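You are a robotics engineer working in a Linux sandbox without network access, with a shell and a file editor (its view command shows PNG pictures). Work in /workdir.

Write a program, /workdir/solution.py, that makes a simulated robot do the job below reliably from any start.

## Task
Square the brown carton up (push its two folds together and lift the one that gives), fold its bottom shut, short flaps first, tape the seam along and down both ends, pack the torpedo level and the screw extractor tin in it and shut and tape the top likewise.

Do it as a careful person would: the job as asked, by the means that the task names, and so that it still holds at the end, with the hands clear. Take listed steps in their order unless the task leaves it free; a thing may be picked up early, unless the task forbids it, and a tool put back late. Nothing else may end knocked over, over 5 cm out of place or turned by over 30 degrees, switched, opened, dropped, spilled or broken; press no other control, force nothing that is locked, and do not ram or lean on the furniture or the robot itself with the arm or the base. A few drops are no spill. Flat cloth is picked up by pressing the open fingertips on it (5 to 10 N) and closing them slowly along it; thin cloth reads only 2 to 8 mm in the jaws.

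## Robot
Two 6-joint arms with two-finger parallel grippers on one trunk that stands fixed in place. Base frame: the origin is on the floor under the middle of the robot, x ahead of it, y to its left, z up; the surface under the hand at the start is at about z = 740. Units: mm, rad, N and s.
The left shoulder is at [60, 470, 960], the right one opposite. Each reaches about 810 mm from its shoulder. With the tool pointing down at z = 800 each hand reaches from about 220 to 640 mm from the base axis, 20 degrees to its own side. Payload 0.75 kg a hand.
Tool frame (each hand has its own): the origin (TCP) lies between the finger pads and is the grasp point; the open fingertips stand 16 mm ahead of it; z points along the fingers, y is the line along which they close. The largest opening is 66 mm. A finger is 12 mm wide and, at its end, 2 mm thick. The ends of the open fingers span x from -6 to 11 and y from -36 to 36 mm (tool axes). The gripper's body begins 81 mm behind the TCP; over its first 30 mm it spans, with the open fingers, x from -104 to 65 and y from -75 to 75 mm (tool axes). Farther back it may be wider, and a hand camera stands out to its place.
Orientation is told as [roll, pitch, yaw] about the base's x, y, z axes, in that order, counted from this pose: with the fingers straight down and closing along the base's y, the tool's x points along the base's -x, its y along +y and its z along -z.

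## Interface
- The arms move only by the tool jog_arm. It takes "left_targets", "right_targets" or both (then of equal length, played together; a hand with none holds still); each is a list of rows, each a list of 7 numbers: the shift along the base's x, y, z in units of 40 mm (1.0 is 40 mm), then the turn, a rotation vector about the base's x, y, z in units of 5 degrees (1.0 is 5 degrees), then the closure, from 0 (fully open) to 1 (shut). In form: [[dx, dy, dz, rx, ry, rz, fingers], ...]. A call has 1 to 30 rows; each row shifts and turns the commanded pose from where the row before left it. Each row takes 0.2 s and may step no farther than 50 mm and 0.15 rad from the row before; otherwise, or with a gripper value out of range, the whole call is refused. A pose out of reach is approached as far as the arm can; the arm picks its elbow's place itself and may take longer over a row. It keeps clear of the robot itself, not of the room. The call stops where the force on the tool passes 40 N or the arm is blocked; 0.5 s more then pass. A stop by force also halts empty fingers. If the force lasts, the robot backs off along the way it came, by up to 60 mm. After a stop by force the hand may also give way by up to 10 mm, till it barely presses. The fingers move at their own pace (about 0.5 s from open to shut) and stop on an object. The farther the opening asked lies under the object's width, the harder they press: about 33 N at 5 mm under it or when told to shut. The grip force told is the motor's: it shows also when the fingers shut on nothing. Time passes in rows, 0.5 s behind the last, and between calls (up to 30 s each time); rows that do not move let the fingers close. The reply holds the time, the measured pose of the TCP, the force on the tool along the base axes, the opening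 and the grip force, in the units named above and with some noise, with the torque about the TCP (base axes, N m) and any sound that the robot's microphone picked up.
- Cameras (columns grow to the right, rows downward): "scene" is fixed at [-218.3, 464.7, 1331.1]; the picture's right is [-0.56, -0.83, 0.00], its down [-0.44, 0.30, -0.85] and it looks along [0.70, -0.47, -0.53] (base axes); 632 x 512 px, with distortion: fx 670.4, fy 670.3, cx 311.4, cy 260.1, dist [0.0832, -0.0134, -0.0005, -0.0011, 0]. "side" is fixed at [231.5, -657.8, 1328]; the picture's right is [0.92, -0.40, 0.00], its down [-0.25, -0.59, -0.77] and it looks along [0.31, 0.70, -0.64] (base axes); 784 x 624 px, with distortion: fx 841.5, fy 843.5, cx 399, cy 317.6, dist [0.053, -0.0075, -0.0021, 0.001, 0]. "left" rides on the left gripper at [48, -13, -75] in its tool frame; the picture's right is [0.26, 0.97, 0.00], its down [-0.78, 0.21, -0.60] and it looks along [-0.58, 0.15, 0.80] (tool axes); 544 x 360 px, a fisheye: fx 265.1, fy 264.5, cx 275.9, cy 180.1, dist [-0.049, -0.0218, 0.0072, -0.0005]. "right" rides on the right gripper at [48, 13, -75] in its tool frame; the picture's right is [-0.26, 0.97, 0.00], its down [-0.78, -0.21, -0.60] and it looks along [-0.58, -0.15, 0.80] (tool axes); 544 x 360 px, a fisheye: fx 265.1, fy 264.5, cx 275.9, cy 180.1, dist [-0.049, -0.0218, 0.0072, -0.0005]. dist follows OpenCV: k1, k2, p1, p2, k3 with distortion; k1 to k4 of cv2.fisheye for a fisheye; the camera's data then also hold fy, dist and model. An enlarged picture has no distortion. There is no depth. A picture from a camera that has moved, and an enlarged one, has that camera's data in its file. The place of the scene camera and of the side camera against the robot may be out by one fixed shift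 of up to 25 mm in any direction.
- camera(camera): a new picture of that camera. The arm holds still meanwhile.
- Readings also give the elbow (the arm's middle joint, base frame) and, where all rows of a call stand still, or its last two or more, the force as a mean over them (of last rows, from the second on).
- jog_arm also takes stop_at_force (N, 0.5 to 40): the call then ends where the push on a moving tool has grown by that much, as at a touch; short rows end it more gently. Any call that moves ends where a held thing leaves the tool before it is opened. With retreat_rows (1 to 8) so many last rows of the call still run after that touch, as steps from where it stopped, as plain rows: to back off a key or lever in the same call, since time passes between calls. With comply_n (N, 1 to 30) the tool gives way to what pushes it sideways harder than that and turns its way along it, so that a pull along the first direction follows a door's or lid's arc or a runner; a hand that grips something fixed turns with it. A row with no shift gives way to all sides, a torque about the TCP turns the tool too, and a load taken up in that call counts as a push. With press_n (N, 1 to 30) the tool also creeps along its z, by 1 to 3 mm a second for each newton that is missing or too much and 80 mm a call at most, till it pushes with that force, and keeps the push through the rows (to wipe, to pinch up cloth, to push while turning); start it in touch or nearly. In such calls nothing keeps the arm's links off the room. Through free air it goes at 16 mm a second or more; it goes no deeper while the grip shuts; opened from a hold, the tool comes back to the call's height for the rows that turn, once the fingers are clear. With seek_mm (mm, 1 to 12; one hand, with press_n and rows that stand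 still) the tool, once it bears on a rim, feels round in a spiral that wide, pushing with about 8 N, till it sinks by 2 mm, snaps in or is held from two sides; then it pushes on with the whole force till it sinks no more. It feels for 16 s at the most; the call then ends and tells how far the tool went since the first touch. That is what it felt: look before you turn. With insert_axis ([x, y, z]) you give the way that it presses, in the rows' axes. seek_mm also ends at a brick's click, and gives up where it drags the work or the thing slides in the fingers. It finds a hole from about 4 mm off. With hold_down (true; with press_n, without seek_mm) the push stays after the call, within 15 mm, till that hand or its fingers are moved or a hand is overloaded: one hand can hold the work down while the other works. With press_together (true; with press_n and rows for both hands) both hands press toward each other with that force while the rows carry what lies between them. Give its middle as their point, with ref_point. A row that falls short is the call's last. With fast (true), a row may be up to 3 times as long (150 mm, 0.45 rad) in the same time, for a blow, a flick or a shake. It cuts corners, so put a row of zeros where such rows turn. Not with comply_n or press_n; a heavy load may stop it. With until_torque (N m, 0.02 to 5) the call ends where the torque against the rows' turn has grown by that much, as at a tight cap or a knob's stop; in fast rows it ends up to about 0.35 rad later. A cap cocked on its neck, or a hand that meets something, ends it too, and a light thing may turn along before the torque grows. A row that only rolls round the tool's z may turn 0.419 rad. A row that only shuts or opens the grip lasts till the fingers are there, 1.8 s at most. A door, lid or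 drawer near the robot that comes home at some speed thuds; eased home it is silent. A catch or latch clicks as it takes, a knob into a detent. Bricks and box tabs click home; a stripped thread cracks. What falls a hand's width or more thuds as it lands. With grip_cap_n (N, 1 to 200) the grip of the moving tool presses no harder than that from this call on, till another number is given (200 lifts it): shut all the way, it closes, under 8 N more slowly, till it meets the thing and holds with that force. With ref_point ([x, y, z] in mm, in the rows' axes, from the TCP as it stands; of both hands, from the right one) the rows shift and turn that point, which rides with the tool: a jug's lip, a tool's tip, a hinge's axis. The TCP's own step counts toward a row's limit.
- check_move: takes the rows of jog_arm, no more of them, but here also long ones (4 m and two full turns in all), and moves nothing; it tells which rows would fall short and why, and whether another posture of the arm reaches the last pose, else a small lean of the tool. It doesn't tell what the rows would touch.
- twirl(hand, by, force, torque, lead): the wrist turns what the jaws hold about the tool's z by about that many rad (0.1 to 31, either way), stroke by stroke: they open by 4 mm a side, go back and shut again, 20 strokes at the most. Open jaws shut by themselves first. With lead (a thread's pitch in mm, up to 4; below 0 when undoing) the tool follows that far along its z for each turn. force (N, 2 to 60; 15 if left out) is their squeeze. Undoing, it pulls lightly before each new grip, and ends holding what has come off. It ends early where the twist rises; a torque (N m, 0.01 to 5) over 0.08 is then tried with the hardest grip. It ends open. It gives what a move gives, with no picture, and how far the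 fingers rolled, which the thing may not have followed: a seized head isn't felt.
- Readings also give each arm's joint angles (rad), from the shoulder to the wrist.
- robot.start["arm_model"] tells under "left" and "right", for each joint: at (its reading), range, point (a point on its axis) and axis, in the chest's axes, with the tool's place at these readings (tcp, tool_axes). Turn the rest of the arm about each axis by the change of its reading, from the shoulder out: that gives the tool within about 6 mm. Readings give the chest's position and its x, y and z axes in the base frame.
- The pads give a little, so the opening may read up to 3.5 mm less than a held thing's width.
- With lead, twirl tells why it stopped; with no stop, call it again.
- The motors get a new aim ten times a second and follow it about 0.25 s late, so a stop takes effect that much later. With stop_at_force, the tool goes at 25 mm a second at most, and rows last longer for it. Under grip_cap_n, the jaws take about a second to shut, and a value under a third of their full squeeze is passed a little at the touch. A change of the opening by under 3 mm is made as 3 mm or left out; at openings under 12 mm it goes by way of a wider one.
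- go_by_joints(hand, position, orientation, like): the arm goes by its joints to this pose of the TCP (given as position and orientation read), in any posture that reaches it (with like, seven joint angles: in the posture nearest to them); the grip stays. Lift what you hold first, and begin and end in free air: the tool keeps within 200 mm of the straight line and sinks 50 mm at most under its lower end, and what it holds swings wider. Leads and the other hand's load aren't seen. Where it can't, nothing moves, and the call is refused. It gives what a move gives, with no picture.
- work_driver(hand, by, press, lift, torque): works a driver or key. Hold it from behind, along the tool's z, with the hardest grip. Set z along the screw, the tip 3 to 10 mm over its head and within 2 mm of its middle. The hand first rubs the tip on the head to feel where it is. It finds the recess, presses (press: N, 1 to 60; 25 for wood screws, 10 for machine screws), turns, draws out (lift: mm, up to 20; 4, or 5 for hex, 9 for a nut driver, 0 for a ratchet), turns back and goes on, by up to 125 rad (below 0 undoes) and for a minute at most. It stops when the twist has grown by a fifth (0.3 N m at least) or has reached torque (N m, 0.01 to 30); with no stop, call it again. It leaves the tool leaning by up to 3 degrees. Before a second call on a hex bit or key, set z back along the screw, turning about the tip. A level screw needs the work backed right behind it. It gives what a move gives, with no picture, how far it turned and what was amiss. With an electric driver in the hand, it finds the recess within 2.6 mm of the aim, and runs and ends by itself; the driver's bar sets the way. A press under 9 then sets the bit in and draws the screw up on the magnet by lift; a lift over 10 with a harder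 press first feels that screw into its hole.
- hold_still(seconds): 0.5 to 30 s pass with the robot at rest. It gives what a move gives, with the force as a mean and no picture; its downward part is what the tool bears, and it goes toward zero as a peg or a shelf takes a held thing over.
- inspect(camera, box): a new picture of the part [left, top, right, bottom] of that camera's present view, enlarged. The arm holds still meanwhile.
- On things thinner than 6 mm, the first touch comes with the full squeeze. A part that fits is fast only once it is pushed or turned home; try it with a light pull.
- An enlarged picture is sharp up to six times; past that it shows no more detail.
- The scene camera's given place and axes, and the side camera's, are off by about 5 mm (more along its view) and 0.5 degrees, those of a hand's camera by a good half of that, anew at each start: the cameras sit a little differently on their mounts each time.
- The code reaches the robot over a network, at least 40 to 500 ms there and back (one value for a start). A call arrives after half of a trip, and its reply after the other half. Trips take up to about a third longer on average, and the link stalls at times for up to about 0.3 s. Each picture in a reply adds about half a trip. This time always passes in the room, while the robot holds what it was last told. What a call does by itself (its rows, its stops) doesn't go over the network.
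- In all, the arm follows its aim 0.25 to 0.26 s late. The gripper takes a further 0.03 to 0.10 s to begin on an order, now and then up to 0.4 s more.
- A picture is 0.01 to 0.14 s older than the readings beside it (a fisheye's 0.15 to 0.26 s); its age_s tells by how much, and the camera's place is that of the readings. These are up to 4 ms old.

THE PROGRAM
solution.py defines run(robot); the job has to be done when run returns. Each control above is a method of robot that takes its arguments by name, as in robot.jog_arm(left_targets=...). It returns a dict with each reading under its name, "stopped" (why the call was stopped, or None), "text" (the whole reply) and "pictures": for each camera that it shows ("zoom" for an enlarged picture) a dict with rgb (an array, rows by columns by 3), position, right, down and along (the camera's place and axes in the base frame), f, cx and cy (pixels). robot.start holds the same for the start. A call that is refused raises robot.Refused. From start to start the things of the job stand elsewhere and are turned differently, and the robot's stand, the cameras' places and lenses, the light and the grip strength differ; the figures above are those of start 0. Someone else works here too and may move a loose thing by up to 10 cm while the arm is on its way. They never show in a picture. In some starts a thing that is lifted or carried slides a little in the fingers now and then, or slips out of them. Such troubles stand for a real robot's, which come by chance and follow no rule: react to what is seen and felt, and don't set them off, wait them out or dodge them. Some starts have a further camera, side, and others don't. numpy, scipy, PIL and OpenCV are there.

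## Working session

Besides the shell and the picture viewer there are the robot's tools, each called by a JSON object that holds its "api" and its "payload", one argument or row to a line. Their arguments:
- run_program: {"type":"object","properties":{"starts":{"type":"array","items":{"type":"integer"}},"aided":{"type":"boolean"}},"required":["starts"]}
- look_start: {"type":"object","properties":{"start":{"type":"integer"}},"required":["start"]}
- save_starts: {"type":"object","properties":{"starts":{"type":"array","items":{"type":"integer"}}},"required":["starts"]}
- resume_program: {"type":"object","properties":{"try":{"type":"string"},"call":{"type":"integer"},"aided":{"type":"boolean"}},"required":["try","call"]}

Start 0 reads:
time_s: 0.0
left_position: [431.9, 301.5, 992.5]
left_orientation: [0.005, 0.011, -0.002]
left_force: [0.1, -0.4, 0.6]
left_moment: [0.02, 0.03, -0.02]
left_width: 65.9
left_grasp_force: 0.1
left_joint angles: [0.426, 0.19, 0.0, 1.553, 0.0, 1.412, 0.424]
left_elbow: [165.1, 422.0, 1243.0]
right_position: [350.1, -52.3, 1001.0]
right_orientation: [-0.009, 0.007, 0.002]
right_force: [0.6, 1.0, 0.5]
right_moment: [-0.04, 0.01, -0.01]
right_width: 65.9
right_grasp_force: 0.2
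right_joint angles: [0.963, 0.569, 0.0, 0.935, 0.002, 1.649, 0.96]
right_elbow: [181.1, -296.0, 1181.0]
chest position: [-0.2, 0.1, 959.8]
chest axes: [[1.0, -0.0002, 0.0], [0.0002, 1.0, 0.0], [0.0, 0.0, 1.0]]
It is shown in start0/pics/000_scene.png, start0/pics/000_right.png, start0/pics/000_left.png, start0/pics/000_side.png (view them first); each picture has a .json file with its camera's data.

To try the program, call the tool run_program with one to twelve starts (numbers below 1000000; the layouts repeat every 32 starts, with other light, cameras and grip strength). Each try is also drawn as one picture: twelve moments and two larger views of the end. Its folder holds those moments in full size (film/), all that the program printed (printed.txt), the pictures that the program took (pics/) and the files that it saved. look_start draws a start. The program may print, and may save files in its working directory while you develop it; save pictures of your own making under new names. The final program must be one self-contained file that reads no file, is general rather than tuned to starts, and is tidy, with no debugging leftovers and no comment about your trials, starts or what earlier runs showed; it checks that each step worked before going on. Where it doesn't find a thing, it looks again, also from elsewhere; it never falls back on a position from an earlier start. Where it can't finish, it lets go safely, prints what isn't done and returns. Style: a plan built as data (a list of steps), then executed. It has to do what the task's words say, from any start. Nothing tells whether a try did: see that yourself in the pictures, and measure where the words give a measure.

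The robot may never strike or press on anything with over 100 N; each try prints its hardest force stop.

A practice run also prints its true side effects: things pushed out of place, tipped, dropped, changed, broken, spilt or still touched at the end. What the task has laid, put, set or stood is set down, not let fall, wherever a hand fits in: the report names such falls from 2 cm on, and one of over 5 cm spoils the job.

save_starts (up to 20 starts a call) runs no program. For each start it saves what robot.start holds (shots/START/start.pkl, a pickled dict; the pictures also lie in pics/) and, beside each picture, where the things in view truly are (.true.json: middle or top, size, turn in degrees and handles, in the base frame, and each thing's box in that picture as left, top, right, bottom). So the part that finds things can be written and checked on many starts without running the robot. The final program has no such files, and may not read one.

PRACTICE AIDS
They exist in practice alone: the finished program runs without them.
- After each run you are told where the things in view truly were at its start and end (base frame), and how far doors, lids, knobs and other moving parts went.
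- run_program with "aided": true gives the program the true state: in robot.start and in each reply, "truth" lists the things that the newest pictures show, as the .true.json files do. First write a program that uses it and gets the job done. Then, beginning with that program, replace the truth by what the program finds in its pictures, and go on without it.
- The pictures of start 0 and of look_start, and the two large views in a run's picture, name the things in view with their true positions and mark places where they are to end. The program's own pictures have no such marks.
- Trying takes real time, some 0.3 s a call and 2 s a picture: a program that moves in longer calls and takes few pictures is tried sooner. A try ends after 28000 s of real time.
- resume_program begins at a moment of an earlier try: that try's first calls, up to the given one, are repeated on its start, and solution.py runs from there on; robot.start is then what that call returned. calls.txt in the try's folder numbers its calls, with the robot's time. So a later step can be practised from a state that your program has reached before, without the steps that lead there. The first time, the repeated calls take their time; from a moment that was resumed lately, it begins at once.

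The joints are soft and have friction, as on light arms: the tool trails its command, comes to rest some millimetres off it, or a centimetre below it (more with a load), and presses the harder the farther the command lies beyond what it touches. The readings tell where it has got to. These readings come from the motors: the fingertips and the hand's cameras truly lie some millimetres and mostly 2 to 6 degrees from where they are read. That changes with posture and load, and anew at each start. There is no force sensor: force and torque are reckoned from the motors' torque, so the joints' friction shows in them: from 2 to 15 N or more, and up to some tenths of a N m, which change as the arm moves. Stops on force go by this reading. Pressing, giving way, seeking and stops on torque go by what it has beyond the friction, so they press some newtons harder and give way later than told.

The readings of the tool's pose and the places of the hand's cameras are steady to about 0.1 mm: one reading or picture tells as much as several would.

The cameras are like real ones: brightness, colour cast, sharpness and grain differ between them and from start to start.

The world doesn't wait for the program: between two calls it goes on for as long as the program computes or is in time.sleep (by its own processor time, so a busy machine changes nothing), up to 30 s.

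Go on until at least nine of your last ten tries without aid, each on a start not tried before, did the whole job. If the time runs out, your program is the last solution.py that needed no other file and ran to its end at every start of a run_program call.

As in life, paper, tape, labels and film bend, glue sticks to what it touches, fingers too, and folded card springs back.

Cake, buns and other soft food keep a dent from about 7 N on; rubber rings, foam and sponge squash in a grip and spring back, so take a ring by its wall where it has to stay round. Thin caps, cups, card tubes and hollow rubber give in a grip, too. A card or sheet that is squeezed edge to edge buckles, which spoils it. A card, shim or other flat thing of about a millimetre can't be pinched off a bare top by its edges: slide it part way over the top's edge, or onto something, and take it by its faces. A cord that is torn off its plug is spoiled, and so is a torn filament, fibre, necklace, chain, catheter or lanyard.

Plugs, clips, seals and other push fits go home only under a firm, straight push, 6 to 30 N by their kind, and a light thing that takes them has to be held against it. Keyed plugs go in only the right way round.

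```bash
cd /workdir; ls -laR . | head -60; nproc; free -g; python3 -V
```

```text
.:
total 16
drwxr-xr-x  4 agent agent 4096 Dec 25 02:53 .
drwxr-xr-x 22 root  root  4096 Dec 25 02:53 ..
drwxr-xr-x  2 agent agent 4096 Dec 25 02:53 pics
drwxr-xr-x  3 agent agent 4096 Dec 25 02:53 start0

./pics:
total 8
drwxr-xr-x 2 agent agent 4096 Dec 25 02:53 .
drwxr-xr-x 4 agent agent 4096 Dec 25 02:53 ..

./start0:
total 12
drwxr-xr-x 3 agent agent 4096 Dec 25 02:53 .
drwxr-xr-x 4 agent agent 4096 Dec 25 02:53 ..
drwxr-xr-x 2 agent agent 4096 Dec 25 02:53 pics

./start0/pics:
total 1692
drwxr-xr-x 2 agent agent   4096 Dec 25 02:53 .
drwxr-xr-x 3 agent agent   4096 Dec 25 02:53 ..
-rw-r--r-- 1 agent agent    273 Jan  1  1970 000_left.json
-rw-r--r-- 1 agent agent 249681 Jan  1  1970 000_left.png
-rw-r--r-- 1 agent agent    273 Jan  1  1970 000_right.json
-rw-r--r-- 1 agent agent 292102 Jan  1  1970 000_right.png
-rw-r--r-- 1 agent agent    276 Jan  1  1970 000_scene.json
-rw-r--r-- 1 agent agent 449911 Jan  1  1970 000_scene.png
-rw-r--r-- 1 agent agent    274 Jan  1  1970 000_side.json
-rw-r--r-- 1 agent agent 712660 Jan  1  1970 000_side.png
2
               total        used        free      shared  buff/cache   available
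Mem:               3           0           3           0           0           3
Swap:              0           0           0
Python 3.13.15
```

View /workdir/start0/pics/000_scene.png

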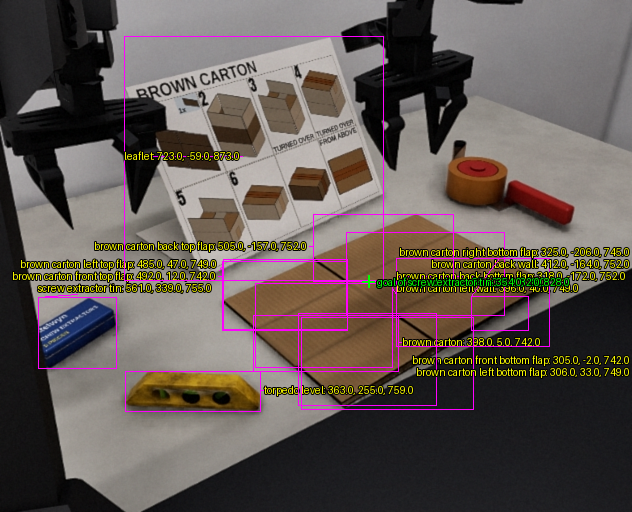

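View /workdir/start0/pics/000_side.png

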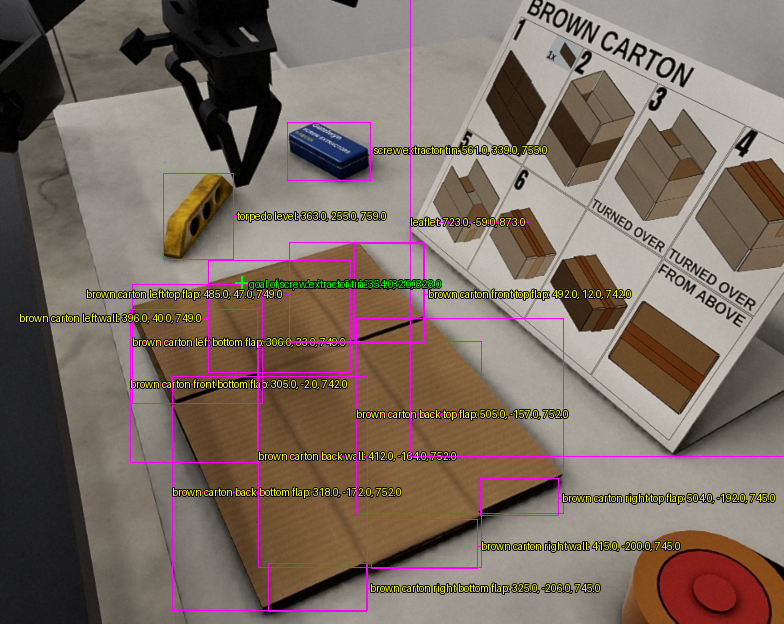

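View /workdir/start0/pics/000_left.png

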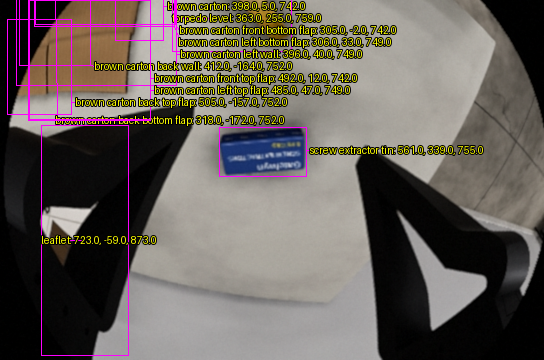

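View /workdir/start0/pics/000_right.png

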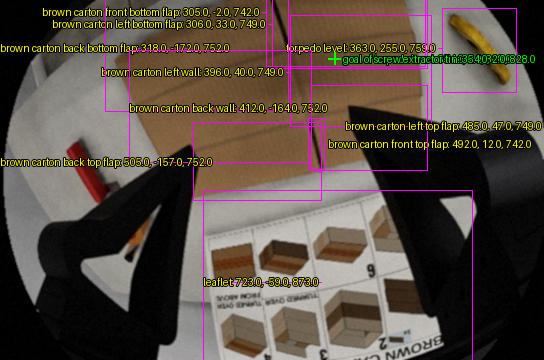

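{"api": "save_starts", "payload": {
  "starts": [0,1,2,3,4,5,6,7,8,9,10,11,12,13,14,15]
}}

```text
shots/0: start.pkl, pics/000_scene.true.json, pics/000_right.true.json, pics/000_left.true.json, pics/000_side.true.json
shots/1: start.pkl, pics/000_scene.true.json, pics/000_right.true.json, pics/000_left.true.json, pics/000_side.true.json
shots/2: start.pkl, pics/000_scene.true.json, pics/000_right.true.json, pics/000_left.true.json, pics/000_side.true.json
shots/3: start.pkl, pics/000_scene.true.json, pics/000_right.true.json, pics/000_left.true.json, pics/000_side.true.json
shots/4: start.pkl, pics/000_scene.true.json, pics/000_right.true.json, pics/000_left.true.json, pics/000_side.true.json
shots/5: start.pkl, pics/000_scene.true.json, pics/000_right.true.json, pics/000_left.true.json, pics/000_side.true.json
shots/6: start.pkl, pics/000_scene.true.json, pics/000_right.true.json, pics/000_left.true.json, pics/000_side.true.json
shots/7: start.pkl, pics/000_scene.true.json, pics/000_right.true.json, pics/000_left.true.json, pics/000_side.true.json
shots/8: start.pkl, pics/000_scene.true.json, pics/000_right.true.json, pics/000_left.true.json, pics/000_side.true.json
shots/9: start.pkl, pics/000_scene.true.json, pics/000_right.true.json, pics/000_left.true.json, pics/000_side.true.json
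shots/10: start.pkl, pics/000_scene.true.json, pics/000_right.true.json, pics/000_left.true.json, pics/000_side.true.json
shots/11: start.pkl, pics/000_scene.true.json, pics/000_right.true.json, pics/000_left.true.json, pics/000_side.true.json
shots/12: start.pkl, pics/000_scene.true.json, pics/000_right.true.json, pics/000_left.true.json, pics/000_side.true.json
shots/13: start.pkl, pics/000_scene.true.json, pics/000_right.true.json, pics/000_left.true.json, pics/000_side.true.json
shots/14: start.pkl, pics/000_scene.true.json, pics/000_right.true.json, pics/000_left.true.json, pics/000_side.true.json
shots/15: start.pkl, pics/000_scene.true.json, pics/000_right.true.json, pics/000_left.true.json, pics/000_side.true.json
```

```bash
cd /workdir; cat start0/pics/*.json; pip list 2>/dev/null
```

```text
{"position": [384.7, 288.5, 1068.3], "right": [-0.2549, 0.9669, 0.0085], "down": [0.7821, 0.2009, 0.5898], "along": [0.5686, 0.1571, -0.8074], "f": 265.1, "cx": 275.9, "cy": 180.1, "fy": 264.5, "dist": [-0.049, -0.0218, 0.0072, -0.0005], "model": "fisheye", "age_s": 0.221}{"position": [302.6, -39.7, 1075.5], "right": [0.2536, 0.9673, -0.01], "down": [0.7806, -0.1986, 0.5926], "along": [0.5713, -0.1582, -0.8054], "f": 265.1, "cx": 275.9, "cy": 180.1, "fy": 264.5, "dist": [-0.049, -0.0218, 0.0072, -0.0005], "model": "fisheye", "age_s": 0.232}{"position": [-218.3, 464.7, 1331.1], "right": [-0.5588, -0.8293, 0.0], "down": [-0.442, 0.2978, -0.8461], "along": [0.7017, -0.4728, -0.533], "f": 670.4, "cx": 311.4, "cy": 260.1, "fy": 670.3, "dist": [0.0832, -0.0134, -0.0005, -0.0011, 0], "model": "radial", "age_s": 0.092}{"position": [231.5, -657.8, 1328.0], "right": [0.9175, -0.3978, 0.0], "down": [-0.2548, -0.5877, -0.7679], "along": [0.3055, 0.7045, -0.6406], "f": 841.5, "cx": 399.0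, "cy": 317.6, "fy": 843.5, "dist": [0.053, -0.0075, -0.0021, 0.001, 0], "model": "radial", "age_s": 0.094}
```

{"api": "save_starts", "payload": {
  "starts": [16,17,18,19,20,21,22,23,24,25,26,27,28,29,30,31]
}}

```text
shots/16: start.pkl, pics/000_scene.true.json, pics/000_right.true.json, pics/000_left.true.json, pics/000_side.true.json
shots/17: start.pkl, pics/000_scene.true.json, pics/000_right.true.json, pics/000_left.true.json, pics/000_side.true.json
shots/18: start.pkl, pics/000_scene.true.json, pics/000_right.true.json, pics/000_left.true.json, pics/000_side.true.json
shots/19: start.pkl, pics/000_scene.true.json, pics/000_right.true.json, pics/000_left.true.json, pics/000_side.true.json
shots/20: start.pkl, pics/000_scene.true.json, pics/000_right.true.json, pics/000_left.true.json, pics/000_side.true.json
shots/21: start.pkl, pics/000_scene.true.json, pics/000_right.true.json, pics/000_left.true.json, pics/000_side.true.json
shots/22: start.pkl, pics/000_scene.true.json, pics/000_right.true.json, pics/000_left.true.json, pics/000_side.true.json
shots/23: start.pkl, pics/000_scene.true.json, pics/000_right.true.json, pics/000_left.true.json, pics/000_side.true.json
shots/24: start.pkl, pics/000_scene.true.json, pics/000_right.true.json, pics/000_left.true.json, pics/000_side.true.json
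shots/25: start.pkl, pics/000_scene.true.json, pics/000_right.true.json, pics/000_left.true.json, pics/000_side.true.json
shots/26: start.pkl, pics/000_scene.true.json, pics/000_right.true.json, pics/000_left.true.json, pics/000_side.true.json
shots/27: start.pkl, pics/000_scene.true.json, pics/000_right.true.json, pics/000_left.true.json, pics/000_side.true.json
shots/28: start.pkl, pics/000_scene.true.json, pics/000_right.true.json, pics/000_left.true.json, pics/000_side.true.json
shots/29: start.pkl, pics/000_scene.true.json, pics/000_right.true.json, pics/000_left.true.json, pics/000_side.true.json
shots/30: start.pkl, pics/000_scene.true.json, pics/000_right.true.json, pics/000_left.true.json, pics/000_side.true.json
shots/31: start.pkl, pics/000_scene.true.json, pics/000_right.true.json, pics/000_left.true.json, pics/000_side.true.json
```

```bash
cd /workdir; ls -R shots/0; python3 -c "
import json
d=json.load(open('shots/0/pics/000_scene.true.json'))
print(json.dumps(d)[:10000])
import pickle
s=pickle.load(open('shots/0/start.pkl','rb'))
for k,v in s.items():
    if k=='pictures': print(k,{c:{kk:(vv.shape if kk=='rgb' else vv) for kk,vv in p.items()} for c,p in v.items()})
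    else: print(k,v)
"; python3 -c "import cv2,scipy,numpy,PIL;print(cv2.__version__,scipy.__version__,numpy.__version__,PIL.__version__)"; python3 -c "import matplotlib"; python3 -c "import mujoco"; which gcc
```

```text
shots/0:
pics
start.pkl

shots/0/pics:
000_left.json
000_left.png
000_left.true.json
000_right.json
000_right.png
000_right.true.json
000_scene.json
000_scene.png
000_scene.true.json
000_side.json
000_side.png
000_side.true.json
{"time_s": 0.0, "things": [{"name": "brown carton", "centre": [398.0, 5.0, 742.0], "size": [240.0, 101.0, 4.0], "yaw": -86.0, "tilt": 0, "foot_top_z": [740.0, 743.0], "box": [253, 315, 398, 371]}, {"name": "torpedo level", "centre": [363.0, 255.0, 759.0], "size": [159.0, 22.0, 37.0], "yaw": -127.0, "tilt": 0, "foot_top_z": [740.0, 777.0], "box": [125, 371, 260, 411]}, {"name": "brown carton inside", "top": [354.0, 2.0, 828.0], "size": [228.0, 158.0], "yaw": -86.0}, {"name": "screw extractor tin", "centre": [561.0, 339.0, 755.0], "size": [110.0, 52.0, 30.0], "yaw": -69.0, "tilt": 0, "foot_top_z": [740.0, 770.0], "box": [38, 297, 116, 368]}, {"name": "brown carton front bottom flap", "centre": [305.0, -2.0, 742.0], "handles": [[267.0, 34.0, 742.0]], "moves": "turns", "axis": [-0.08, 1.0, 0.0], "pivot": [348.0, 1.0, 742.0], "now": 0.0, "shut_open": [90.0, 0.0], "box": [301, 317, 473, 409]}, {"name": "brown carton left bottom flap", "centre": [306.0, 33.0, 749.0], "handles": [[274.0, 3.0, 750.0]], "moves": "turns", "axis": [0.08, -1.0, 0.03], "pivot": [349.0, 36.0, 749.0], "now": 0.0, "shut_open": [90.0, 0.0], "box": [298, 313, 436, 405]}, {"name": "brown carton left wall", "centre": [396.0, 40.0, 749.0], "moves": "turns", "axis": [-1.0, -0.08, 0.0], "pivot": [402.0, -45.0, 750.0], "now": 2.0, "shut_open": [90.0, 0.0], "box": [255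, 283, 392, 367]}, {"name": "brown carton back bottom flap", "centre": [318.0, -172.0, 752.0], "handles": [[287.0, -213.0, 752.0]], "moves": "turns", "axis": [0.08, -1.0, 0.0], "pivot": [361.0, -168.0, 752.0], "now": 0.0, "shut_open": [90.0, 0.0], "box": [396, 258, 549, 346]}, {"name": "brown carton back wall", "centre": [412.0, -164.0, 752.0], "moves": "turns", "axis": [-1.0, -0.08, 0.0], "pivot": [421.0, -284.0, 750.0], "now": 178.0, "shut_open": [90.0, 0.0], "box": [346, 232, 504, 315]}, {"name": "brown carton right bottom flap", "centre": [325.0, -206.0, 745.0], "handles": [[288.0, -182.0, 744.0]], "moves": "turns", "axis": [-0.08, 1.0, -0.03], "pivot": [368.0, -203.0, 745.0], "now": -0.0, "shut_open": [90.0, 0.0], "box": [471, 296, 528, 330]}, {"name": "brown carton right wall", "centre": [415.0, -200.0, 745.0], "moves": "turns", "axis": [-1.0, -0.08, 0.0], "pivot": [408.0, -115.0, 743.0], "now": 2.0, "shut_open": [90.0, 0.0]}, {"name": "brown carton front top flap", "centre": [492.0, 12.0, 742.0], "handles": [[527.0, 15.0, 742.0]], "moves": "turns", "axis": [0.08, -1.0, 0.0], "pivot": [449.0, 9.0, 742.0], "now": 0.0, "shut_open": [90.0, 0.0], "box": [222, 261, 347, 330]}, {"name": "brown carton left top flap", "centre": [485.0, 47.0, 749.0], "handles": [[520.0, 50.0, 749.0]], "moves": "turns", "axis": [-0.08, 1.0, -0.03], "pivot": [442.0, 44.0, 749.0], "now": 0.0, "shut_open": [90.0, 0.0], "box": [223, 259, 347, 329]}, {"name": "brown carton back top flap", "centre": [505.0, -157.0, 752.0], "handles": [[540.0, -154.0, 752.0]], "moves": "turns", "axis": [-0.08, 1.0, 0.0], "pivot": [462.0, -160.0, 752.0], "now": 0.0, "shut_open": [90.0, 0.0], "box": [313, 214, 453, 281]}, {"name": "brown carton right top flap", "centre": [504.0, -192.0, 745.0], "handles": [[539.0, -190.0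, 745.0]], "moves": "turns", "axis": [0.08, -1.0, 0.03], "pivot": [461.0, -196.0, 745.0], "now": -0.0, "shut_open": [90.0, 0.0]}, {"name": "leaflet", "centre": [723.0, -59.0, 873.0], "size": [420.0, 193.0, 265.0], "yaw": -80.0, "tilt": 0, "foot_top_z": [740.0, 1005.0], "box": [124, 36, 383, 280]}]}
stopped None
text time_s: 0.0
left_position: [431.9, 301.5, 992.5]
left_orientation: [0.005, 0.011, -0.002]
left_force: [0.1, -0.4, 0.6]
left_moment: [0.02, 0.03, -0.02]
left_width: 65.9
left_grasp_force: 0.1
left_joint angles: [0.426, 0.19, 0.0, 1.553, 0.0, 1.412, 0.424]
left_elbow: [165.1, 422.0, 1243.0]
right_position: [350.1, -52.3, 1001.0]
right_orientation: [-0.009, 0.007, 0.002]
right_force: [0.6, 1.0, 0.5]
right_moment: [-0.04, 0.01, -0.01]
right_width: 65.9
right_grasp_force: 0.2
right_joint angles: [0.963, 0.569, 0.0, 0.935, 0.002, 1.649, 0.96]
right_elbow: [181.1, -296.0, 1181.0]
chest position: [-0.2, 0.1, 959.8]
chest axes: [[1.0, -0.0002, 0.0], [0.0002, 1.0, 0.0], [0.0, 0.0, 1.0]]
time_s 0.0
left_position [431.9, 301.5, 992.5]
left_orientation [0.005, 0.011, -0.002]
left_force [0.1, -0.4, 0.6]
left_moment [0.02, 0.03, -0.02]
left_width 65.9
left_grasp_force 0.1
left_joint angles [0.426, 0.19, 0.0, 1.553, 0.0, 1.412, 0.424]
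left_elbow [165.1, 422.0, 1243.0]
right_position [350.1, -52.3, 1001.0]
right_orientation [-0.009, 0.007, 0.002]
right_force [0.6, 1.0, 0.5]
right_moment [-0.04, 0.01, -0.01]
right_width 65.9
right_grasp_force 0.2
right_joint angles [0.963, 0.569, 0.0, 0.935, 0.002, 1.649, 0.96]
right_elbow [181.1, -296.0, 1181.0]
chest position [-0.2, 0.1, 959.8]
chest axes [[1.0, -0.0002, 0.0], [0.0002, 1.0, 0.0], [0.0, 0.0, 1.0]]
pictures {'scene': {'position': array([-218.3,  464.7, 1331.1]), 'right': array([-0.5588, -0.8293,  0.    ]), 'down': array([-0.442 ,  0.2978, -0.8461]), 'along': array([ 0.7017, -0.4728, -0.533 ]), 'f': 670.4, 'cx': 311.4, 'cy': 260.1, 'fy': 670.3, 'dist': array([ 0.0832, -0.0134, -0.0005, -0.0011,  0.    ]), 'model': 'radial', 'age_s': 0.092, 'rgb': (512, 632, 3)}, 'right': {'position': array([ 302.6,  -39.7, 1075.5]), 'right': array([ 0.2536,  0.9673, -0.01  ]), 'down': array([ 0.7806, -0.1986,  0.5926]), 'along': array([ 0.5713, -0.1582, -0.8054]), 'f': 265.1, 'cx': 275.9, 'cy': 180.1, 'fy': 264.5, 'dist': array([-0.049 , -0.0218,  0.0072, -0.0005]), 'model': 'fisheye', 'age_s': 0.232, 'rgb': (360, 544, 3)}, 'left': {'position': array([ 384.7,  288.5, 1068.3]), 'right': array([-0.2549,  0.9669,  0.0085]), 'down': array([0.7821, 0.2009, 0.5898]), 'along': array([ 0.5686,  0.1571, -0.8074]), 'f': 265.1, 'cx': 275.9, 'cy': 180.1, 'fy': 264.5, 'dist': array([-0.049 , -0.0218,  0.0072, -0.0005]), 'model': 'fisheye', 'age_s': 0.221, 'rgb': (360, 544, 3)}, 'side': {'position': array([ 231.5, -657.8, 1328. ]), 'right': array([ 0.9175, -0.3978,  0.    ]), 'down': array([-0.2548, -0.5877, -0.7679]), 'along': array([ 0.3055,  0.7045, -0.6406]), 'f': 841.5, 'cx': 399.0, 'cy': 317.6, 'fy': 843.5, 'dist': array([ 0.053 , -0.0075, -0.0021,  0.001 ,  0.    ]), 'model': 'radial',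 'age_s': 0.094, 'rgb': (624, 784, 3)}}
arm_model {'left': {'at': [0.42621, 0.18954, 0.0, 1.55317, -0.0007, 1.41162, 0.42429], 'range': [[-3.05433, 3.05433], [-1.81514, 1.22173], [0.0, 0.0], [0.03491, 3.10669], [-3.05433, 3.05433], [-1.8326, 2.19911], [-3.05433, 3.05433]], 'point': [[60.0, 470.0, -48.0], [60.0, 470.0, 0.0], [60.0, 470.0, 0.0], [164.7, 422.4, 283.4], [344.1, 341.0, 249.2], [433.9, 300.2, 232.1], [432.7, 300.9, 127.4]], 'axis': [[0.0, 0.0, -1.0], [0.4135, 0.9105, 0.0], [0.0, 0.0, 0.0], [0.4135, 0.9105, 0.0], [-0.8971, 0.4074, 0.171], [0.4136, 0.9105, 0.0006], [0.0114, -0.0058, 0.9999]], 'slides': [False, False, False, False, False, False, False], 'tcp': [431.7, 301.4, 32.4], 'tool_axes': [[-0.9999, 0.0013, 0.0106], [0.0014, 1.0, 0.0058], [-0.0106, 0.0058, -0.9999]]}, 'right': {'at': [0.96325, 0.56845, 0.0, 0.93567, 0.00192, 1.64951, 0.96063], 'range': [[-3.05433, 3.05433], [-1.81514, 1.22173], [0.0, 0.0], [0.03491, 3.10669], [-3.05433, 3.05433], [-1.8326, 2.19911], [-3.05433, 3.05433]], 'point': [[60.0, -470.0, -48.1], [60.0, -470.0, 0.0], [60.0, -470.0, 0.0], [180.8, -296.2, 220.8], [294.8, -132.4, 234.1], [351.7, -50.4, 240.8], [350.9, -51.4, 136.1]], 'axis': [[0.0, 0.0, 1.0], [-0.821, 0.5709, 0.0], [0.0, 0.0, 0.0], [-0.821, 0.5709, 0.0], [0.5696, 0.8192, 0.0667], [-0.8211, 0.5708, 0.0019], [-0.0084, -0.0086, -0.9999]], 'slides': [False, False, False, False, False, False, False], 'tcp': [350.1, -52.2, 41.1], 'tool_axes': [[-1.0, -0.0019, 0.0076], [-0.002, 1.0, -0.0086], [-0.0076, -0.0086, -0.9999]]}}
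4.12.0 1.16.1 2.3.5 12.3.0Traceback (most recent call last):
  File "<string>", line 1, in <module>
    import matplotlib
ModuleNotFoundError: No module named 'matplotlib'
which: no gcc in (/usr/local/sbin:/usr/local/bin:/usr/sbin:/usr/bin:/sbin:/bin)
```

```bash
cd /workdir; mkdir -p tools view; cat > tools/mont.py <<'E'
import sys, cv2, numpy as np
def mont(files, out, cols=4, w=480, labels=None):
    ims=[]
    for i,f in enumerate(files):
        im=cv2.imread(f) if isinstance(f,str) else f
        if im is None: im=np.zeros((10,12,3),np.uint8)
        h=int(im.shape[0]*w/im.shape[1]); im=cv2.resize(im,(w,h),interpolation=cv2.INTER_AREA if w<im.shape[1] else cv2.INTER_CUBIC)
        lab=labels[i] if labels else (f[-34:] if isinstance(f,str) else str(i))
        cv2.putText(im,lab,(4,14),cv2.FONT_HERSHEY_SIMPLEX,0.45,(0,255,255),1,cv2.LINE_AA)
        ims.append(im)
    H=max(i.shape[0] for i in ims)
    ims=[np.vstack([i,np.zeros((H-i.shape[0],w,3),np.uint8)]) for i in ims]
    while len(ims)%cols: ims.append(np.zeros((H,w,3),np.uint8))
    cv2.imwrite(out,np.vstack([np.hstack(ims[r:r+cols]) for r in range(0,len(ims),cols)]))
if __name__=='__main__':
    mont(sys.argv[4:],sys.argv[1],int(sys.argv[2]),int(sys.argv[3]))
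E
python3 tools/mont.py view/a.png 4 480 $(for i in $(seq 0 15); do echo shots/$i/pics/000_scene.png; done)
python3 tools/mont.py view/b.png 4 480 $(for i in $(seq 16 31); do echo shots/$i/pics/000_scene.png; done)
python3 - <<'E'
import json,pickle,glob
import numpy as np
for i in range(32):
    th={}
    for f in glob.glob(f'shots/{i}/pics/*.true.json'):
        for t in json.load(open(f))['things']: th[t['name']]=t
    s=pickle.load(open(f'shots/{i}/start.pkl','rb'))
    print(i,s['left_position'],s['right_position'],s['chest position'],s['pictures']['scene']['position'],s['pictures']['scene']['rgb'].shape)
    for n,t in th.items():
        if 'flap' in n or 'wall' in n: continue
        print('    ',n,t.get('centre',t.get('top')),t['size'],t['yaw'])
E
```

```text
0 [431.9, 301.5, 992.5] [350.1, -52.3, 1001.0] [-0.2, 0.1, 959.8] [-218.3  464.7 1331.1] (512, 632, 3)
     brown carton [398.0, 5.0, 742.0] [240.0, 101.0, 4.0] -86.0
     torpedo level [363.0, 255.0, 759.0] [159.0, 22.0, 37.0] -127.0
     brown carton inside [354.0, 2.0, 828.0] [228.0, 158.0] -86.0
     screw extractor tin [561.0, 339.0, 755.0] [110.0, 52.0, 30.0] -69.0
     leaflet [723.0, -59.0, 873.0] [420.0, 193.0, 265.0] -80.0
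1 [335.8, 110.7, 983.2] [347.0, -233.6, 1029.9] [0.1, 0.2, 960.1] [ 204.3 -678.6 1467.5] (512, 632, 3)
     brown carton [370.0, -115.0, 742.0] [240.0, 101.0, 4.0] -90.0
     torpedo level [346.0, 59.0, 759.0] [159.0, 22.0, 37.0] 152.0
     brown carton inside [325.0, -115.0, 828.0] [228.0, 158.0] -90.0
     screw extractor tin [469.0, 207.0, 755.0] [110.0, 52.0, 30.0] -39.0
     red tape gun [414.0, -563.0, 769.0] [307.0, 125.0, 58.0] 5.0
2 [271.9, 101.0, 1064.4] [325.6, -139.7, 1003.4] [0.0, 0.1, 960.0] [  17.3 -652.4 1305. ] (512, 632, 3)
     torpedo level [447.0, 177.0, 759.0] [159.0, 22.0, 37.0] 58.0
     brown carton inside [434.0, -94.0, 828.0] [228.0, 158.0] -93.0
     screw extractor tin [581.0, 135.0, 755.0] [110.0, 52.0, 30.0] -61.0
3 [379.6, 301.2, 1055.5] [344.5, -80.9, 1012.4] [0.1, -0.1, 960.0] [  -3.9  386.3 1556. ] (512, 632, 3)
     brown carton [418.0, -4.0, 742.0] [240.0, 101.0, 4.0] -92.0
     torpedo level [353.0, 262.0, 759.0] [159.0, 22.0, 37.0] 47.0
     brown carton inside [374.0, -2.0, 828.0] [228.0, 158.0] -92.0
     screw extractor tin [515.0, 284.0, 755.0] [110.0, 52.0, 30.0] -47.0
     leaflet [726.0, -15.0, 873.0] [420.0, 193.0, 265.0] -84.0
4 [344.8, 80.1, 1008.5] [394.9, -270.5, 1004.1] [-0.0, 0.1, 960.0] [-202.4  639.5 2179.5] (512, 632, 3)
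     brown carton [389.0, -195.0, 742.0] [240.0, 101.0, 4.0] -93.0
     torpedo level [278.0, 67.0, 759.0] [159.0, 22.0, 37.0] -41.0
     brown carton inside [344.0, -193.0, 828.0] [228.0, 158.0] -93.0
     screw extractor tin [540.0, 95.0, 755.0] [110.0, 52.0, 30.0] 148.0
     red tape gun [481.0, -548.0, 769.0] [307.0, 125.0, 58.0] -13.0
     leaflet [799.0, -223.0, 873.0] [420.0, 193.0, 265.0] -92.0
5 [319.5, 151.7, 1041.6] [326.0, -137.6, 994.9] [-0.1, -0.1, 960.0] [ -39.7 -349.4 1596. ] (512, 632, 3)
     brown carton [365.0, -68.0, 742.0] [240.0, 101.0, 4.0] -104.0
     torpedo level [439.0, 254.0, 759.0] [159.0, 22.0, 37.0] 108.0
     brown carton inside [322.0, -57.0, 828.0] [228.0, 158.0] -104.0
     screw extractor tin [275.0, 212.0, 755.0] [110.0, 52.0, 30.0] 144.0
     leaflet [682.0, -158.0, 873.0] [420.0, 193.0, 265.0] -98.0
6 [350.7, 49.7, 986.1] [390.6, -300.0, 1000.7] [-0.1, -0.0, 959.8] [ 107.3 -811.5 1419.2] (512, 632, 3)
     brown carton [461.0, -243.0, 742.0] [240.0, 101.0, 4.0] -67.0
     torpedo level [358.0, -20.0, 759.0] [159.0, 22.0, 37.0] 170.0
     brown carton inside [420.0, -261.0, 828.0] [228.0, 158.0] -67.0
     screw extractor tin [429.0, 136.0, 755.0] [110.0, 52.0, 30.0] -157.0
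     red tape gun [423.0, -650.0, 769.0] [307.0, 125.0, 58.0] 19.0
7 [361.9, 210.0, 1049.6] [268.9, -108.0, 1067.9] [-0.1, -0.0, 959.9] [  41.9 -919.5 1634.2] (512, 632, 3)
     brown carton [333.0, -73.0, 742.0] [240.0, 101.0, 4.0] -73.0
     torpedo level [469.0, 127.0, 759.0] [159.0, 22.0, 37.0] -14.0
     brown carton inside [291.0, -86.0, 828.0] [228.0, 158.0] -73.0
     screw extractor tin [541.0, 257.0, 755.0] [110.0, 52.0, 30.0] 87.0
8 [329.2, 714.2, 1019.2] [378.6, -177.3, 997.1] [0.1, 0.1, 960.0] [-309.3  636.6 2005.5] (512, 632, 3)
     brown carton [455.0, -105.0, 742.0] [240.0, 101.0, 4.0] -94.0
     torpedo level [411.0, 160.0, 759.0] [159.0, 22.0, 37.0] 34.0
     brown carton inside [411.0, -102.0, 828.0] [228.0, 158.0] -94.0
     screw extractor tin [650.0, 223.0, 755.0] [110.0, 52.0, 30.0] 102.0
     red tape gun [478.0, -534.0, 769.0] [307.0, 125.0, 58.0] -1.0
9 [313.7, 731.2, 1060.0] [273.9, -95.7, 1064.0] [0.2, -0.1, 960.0] [-187.3 1069.1 2312.1] (512, 632, 3)
     brown carton [475.0, -65.0, 742.0] [240.0, 101.0, 4.0] -75.0
     torpedo level [426.0, 240.0, 759.0] [159.0, 22.0, 37.0] -152.0
     brown carton inside [432.0, -77.0, 828.0] [228.0, 158.0] -75.0
     screw extractor tin [624.0, 194.0, 755.0] [110.0, 52.0, 30.0] 46.0
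10 [354.1, 4.6, 974.7] [421.7, -385.3, 1035.8] [-0.0, -0.0, 960.0] [  -61.8 -1276.   2004.5] (512, 632, 3)
     brown carton [370.0, -215.0, 742.0] [240.0, 101.0, 4.0] -90.0
     torpedo level [317.0, 5.0, 759.0] [159.0, 22.0, 37.0] -19.0
     brown carton inside [325.0, -215.0, 828.0] [228.0, 158.0] -90.0
     screw extractor tin [534.0, -29.0, 755.0] [110.0, 52.0, 30.0] 50.0
     red tape gun [413.0, -663.0, 769.0] [307.0, 125.0, 58.0] 5.0
11 [333.2, 122.3, 1026.9] [316.9, -158.0, 1063.0] [0.1, -0.0, 960.0] [ 134.4 -618.2 1451. ] (512, 632, 3)
     brown carton [433.0, -107.0, 742.0] [240.0, 101.0, 4.0] -90.0
     torpedo level [401.0, 202.0, 759.0] [159.0, 22.0, 37.0] -78.0
     brown carton inside [389.0, -107.0, 828.0] [228.0, 158.0] -90.0
     screw extractor tin [536.0, 162.0, 755.0] [110.0, 52.0, 30.0] 58.0
12 [414.2, 772.5, 979.8] [270.1, -105.9, 1073.3] [0.0, 0.0, 960.1] [ 119.1  737.8 1756.4] (512, 632, 3)
     brown carton [429.0, -99.0, 742.0] [240.0, 101.0, 4.0] -97.0
     torpedo level [390.0, 160.0, 759.0] [159.0, 22.0, 37.0] -95.0
     brown carton inside [385.0, -93.0, 828.0] [228.0, 158.0] -97.0
     screw extractor tin [630.0, 112.0, 755.0] [110.0, 52.0, 30.0] 15.0
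13 [387.2, 256.9, 1019.3] [338.1, -104.6, 985.2] [-0.0, 0.0, 959.9] [ 308.7 -668.9 1477.9] (512, 632, 3)
     brown carton [435.0, -73.0, 742.0] [240.0, 101.0, 4.0] -100.0
     torpedo level [413.0, 282.0, 759.0] [159.0, 22.0, 37.0] 121.0
     brown carton inside [391.0, -65.0, 828.0] [228.0, 158.0] -100.0
     screw extractor tin [592.0, 241.0, 755.0] [110.0, 52.0, 30.0] -158.0
14 [336.6, 109.2, 990.1] [349.7, -229.6, 1006.8] [0.1, -0.2, 960.1] [ 151.8 -126.  1791.7] (512, 632, 3)
     brown carton [295.0, -70.0, 742.0] [240.0, 101.0, 4.0] -85.0
     torpedo level [466.0, 81.0, 759.0] [159.0, 22.0, 37.0] -95.0
     brown carton inside [251.0, -74.0, 828.0] [228.0, 158.0] -85.0
     screw extractor tin [569.0, 10.0, 755.0] [110.0, 52.0, 30.0] 102.0
     leaflet [724.0, -292.0, 873.0] [420.0, 193.0, 265.0] -79.0
15 [349.6, 55.5, 1022.6] [366.3, -201.6, 1048.5] [0.1, -0.0, 960.1] [ 311.4 -675.2 1622.1] (512, 632, 3)
     brown carton [480.0, -161.0, 742.0] [240.0, 101.0, 4.0] -78.0
     torpedo level [297.0, 48.0, 759.0] [159.0, 22.0, 37.0] 172.0
     brown carton inside [437.0, -170.0, 828.0] [228.0, 158.0] -78.0
     screw extractor tin [582.0, 81.0, 755.0] [110.0, 52.0, 30.0] -74.0
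16 [364.9, 666.5, 992.4] [410.4, -283.8, 1030.9] [0.0, 0.0, 960.2] [ 142.3  764.3 1664.8] (512, 632, 3)
     brown carton [441.0, -201.0, 742.0] [240.0, 101.0, 4.0] -109.0
     torpedo level [378.0, 178.0, 759.0] [159.0, 22.0, 37.0] 112.0
     brown carton inside [399.0, -186.0, 828.0] [228.0, 158.0] -109.0
     screw extractor tin [664.0, 112.0, 755.0] [110.0, 52.0, 30.0] -4.0
     leaflet [706.0, -253.0, 873.0] [420.0, 193.0, 265.0] -103.0
     red tape gun [450.0, -638.0, 769.0] [307.0, 125.0, 58.0] 24.0
17 [345.3, 78.6, 1034.8] [415.5, -306.9, 1059.0] [0.1, 0.0, 960.1] [ 226.7 -621.7 1581.1] (512, 632, 3)
     brown carton [424.0, -177.0, 742.0] [240.0, 101.0, 4.0] -106.0
     torpedo level [433.0, 144.0, 759.0] [159.0, 22.0, 37.0] -107.0
     brown carton inside [381.0, -165.0, 828.0] [228.0, 158.0] -106.0
     screw extractor tin [291.0, 66.0, 755.0] [110.0, 52.0, 30.0] 74.0
     red tape gun [409.0, -575.0, 769.0] [307.0, 125.0, 58.0] 2.0
18 [284.3, 58.2, 1045.6] [381.0, -287.0, 1018.8] [-0.1, 0.0, 960.1] [  63.4 -675.  1446.8] (512, 632, 3)
     torpedo level [480.0, 122.0, 759.0] [159.0, 22.0, 37.0] 180.0
     brown carton inside [384.0, -219.0, 828.0] [228.0, 158.0] -88.0
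     screw extractor tin [451.0, -19.0, 755.0] [110.0, 52.0, 30.0] 116.0
     red tape gun [513.0, -613.0, 769.0] [307.0, 125.0, 58.0] 5.0
19 [271.0, 104.7, 1066.8] [319.8, -152.8, 1047.7] [0.0, 0.0, 960.2] [ 276.2  596.2 1318. ] (512, 632, 3)
     brown carton [356.0, -142.0, 742.0] [240.0, 101.0, 4.0] -91.0
     torpedo level [343.0, 150.0, 759.0] [159.0, 22.0, 37.0] -143.0
     brown carton inside [311.0, -141.0, 828.0] [228.0, 158.0] -91.0
     screw extractor tin [520.0, 143.0, 755.0] [110.0, 52.0, 30.0] -100.0
20 [325.6, 139.0, 1045.5] [333.0, -120.3, 1048.9] [-0.0, 0.1, 960.0] [ 179.2 -611.1 1469.6] (512, 632, 3)
     torpedo level [472.0, 152.0, 759.0] [159.0, 22.0, 37.0] -78.0
     brown carton inside [387.0, -81.0, 828.0] [228.0, 158.0] -100.0
     screw extractor tin [599.0, 135.0, 755.0] [110.0, 52.0, 30.0] 101.0
21 [362.5, 673.5, 1055.7] [411.8, -227.5, 1017.4] [-0.1, -0.0, 960.0] [ -93.5  620.1 1612.7] (512, 632, 3)
     brown carton [475.0, -163.0, 742.0] [240.0, 101.0, 4.0] -71.0
     torpedo level [442.0, 96.0, 759.0] [159.0, 22.0, 37.0] -139.0
     brown carton inside [433.0, -177.0, 828.0] [228.0, 158.0] -71.0
     screw extractor tin [603.0, 137.0, 755.0] [110.0, 52.0, 30.0] -19.0
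     leaflet [811.0, -227.0, 873.0] [420.0, 193.0, 265.0] -86.0
22 [348.4, 64.3, 1002.4] [371.0, -278.9, 1074.4] [0.2, -0.1, 960.0] [  205.5 -1052.7  1666.3] (512, 632, 3)
     brown carton [460.0, -168.0, 742.0] [240.0, 101.0, 4.0] -88.0
     torpedo level [379.0, 9.0, 759.0] [159.0, 22.0, 37.0] -163.0
     brown carton inside [416.0, -169.0, 828.0] [228.0, 158.0] -88.0
     screw extractor tin [427.0, 105.0, 755.0] [110.0, 52.0, 30.0] -178.0
23 [314.2, 727.8, 991.3] [277.9, -81.9, 1054.9] [-0.0, 0.0, 960.0] [ 310.4 -524.8 1620. ] (512, 632, 3)
     brown carton [470.0, -65.0, 742.0] [240.0, 101.0, 4.0] -90.0
     torpedo level [383.0, 206.0, 759.0] [159.0, 22.0, 37.0] -122.0
     brown carton inside [425.0, -65.0, 828.0] [228.0, 158.0] -90.0
     screw extractor tin [679.0, 181.0, 755.0] [110.0, 52.0, 30.0] -157.0
24 [372.7, 656.5, 1051.2] [374.4, -278.0, 1022.4] [-0.0, 0.1, 960.1] [ -98.4  627.5 1622.5] (512, 632, 3)
     brown carton [420.0, -165.0, 742.0] [240.0, 101.0, 4.0] -90.0
     torpedo level [654.0, 104.0, 759.0] [159.0, 22.0, 37.0] -88.0
     brown carton inside [375.0, -165.0, 828.0] [228.0, 158.0] -90.0
     screw extractor tin [353.0, 1.0, 755.0] [110.0, 52.0, 30.0] -172.0
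     red tape gun [463.0, -613.0, 769.0] [307.0, 125.0, 58.0] 5.0
25 [271.2, 103.3, 1060.1] [363.4, -207.3, 1047.7] [-0.1, -0.0, 960.0] [ 109.  -674.  1517.3] (512, 632, 3)
     brown carton [433.0, -127.0, 742.0] [240.0, 101.0, 4.0] -91.0
     torpedo level [295.0, 68.0, 759.0] [159.0, 22.0, 37.0] 3.0
     brown carton inside [388.0, -127.0, 828.0] [228.0, 158.0] -91.0
     screw extractor tin [549.0, 141.0, 755.0] [110.0, 52.0, 30.0] 117.0
     leaflet [690.0, -160.0, 873.0] [420.0, 193.0, 265.0] -93.0
26 [352.8, 29.4, 1027.4] [359.2, -363.1, 990.3] [0.2, 0.1, 960.0] [ -86.2  328.4 1401.4] (512, 632, 3)
     brown carton [406.0, -239.0, 742.0] [240.0, 101.0, 4.0] -95.0
     torpedo level [286.0, -8.0, 759.0] [159.0, 22.0, 37.0] 136.0
     brown carton inside [361.0, -235.0, 828.0] [228.0, 158.0] -95.0
     screw extractor tin [533.0, 32.0, 755.0] [110.0, 52.0, 30.0] 82.0
     red tape gun [309.0, -631.0, 769.0] [307.0, 125.0, 58.0] 3.0
27 [328.0, 134.0, 1024.3] [275.3, -90.5, 1056.2] [-0.2, 0.0, 960.0] [ 101.9 -666.7 1353.7] (512, 632, 3)
     brown carton [420.0, -65.0, 742.0] [240.0, 101.0, 4.0] -90.0
     torpedo level [617.0, 55.0, 759.0] [159.0, 22.0, 37.0] 100.0
     brown carton inside [375.0, -65.0, 828.0] [228.0, 158.0] -90.0
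     screw extractor tin [599.0, 206.0, 755.0] [110.0, 52.0, 30.0] 18.0
28 [343.5, 84.3, 990.6] [369.9, -194.6, 983.4] [0.1, -0.0, 960.0] [ 132.2 -687.2 1407.5] (512, 632, 3)
     brown carton [407.0, -123.0, 742.0] [240.0, 101.0, 4.0] -90.0
     torpedo level [393.0, 86.0, 759.0] [159.0, 22.0, 37.0] -150.0
     brown carton inside [362.0, -122.0, 828.0] [228.0, 158.0] -90.0
     screw extractor tin [432.0, 210.0, 755.0] [110.0, 52.0, 30.0] -179.0
     leaflet [725.0, -133.0, 873.0] [420.0, 193.0, 265.0] -76.0
29 [392.9, 260.2, 995.7] [346.8, -72.0, 1017.8] [-0.1, -0.0, 960.0] [  59.  -901.5 1667.5] (512, 632, 3)
     brown carton [355.0, -54.0, 742.0] [240.0, 101.0, 4.0] -103.0
     torpedo level [356.0, 171.0, 759.0] [159.0, 22.0, 37.0] -51.0
     brown carton inside [311.0, -43.0, 828.0] [228.0, 158.0] -103.0
     screw extractor tin [455.0, 290.0, 755.0] [110.0, 52.0, 30.0] 175.0
30 [330.0, 129.0, 1019.3] [358.1, -216.1, 993.4] [0.1, -0.1, 960.0] [ 213.9 -723.8 1401.5] (512, 632, 3)
     brown carton [388.0, -113.0, 742.0] [240.0, 101.0, 4.0] -89.0
     torpedo level [322.0, 72.0, 759.0] [159.0, 22.0, 37.0] 10.0
     brown carton inside [344.0, -113.0, 828.0] [228.0, 158.0] -89.0
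     screw extractor tin [541.0, 154.0, 755.0] [110.0, 52.0, 30.0] -58.0
     red tape gun [483.0, -511.0, 769.0] [307.0, 125.0, 58.0] -14.0
31 [356.6, 680.3, 1036.4] [365.1, -203.4, 1020.1] [-0.1, -0.1, 960.0] [ 208.2  832.8 1628. ] (512, 632, 3)
     brown carton [389.0, -139.0, 742.0] [240.0, 101.0, 4.0] -76.0
     torpedo level [297.0, 102.0, 759.0] [159.0, 22.0, 37.0] 142.0
     brown carton inside [345.0, -149.0, 828.0] [228.0, 158.0] -76.0
     screw extractor tin [591.0, 165.0, 755.0] [110.0, 52.0, 30.0] 166.0
     red tape gun [391.0, -534.0, 769.0] [307.0, 125.0, 58.0] 3.0
     leaflet [747.0, -187.0, 873.0] [420.0, 193.0, 265.0] -98.0
```

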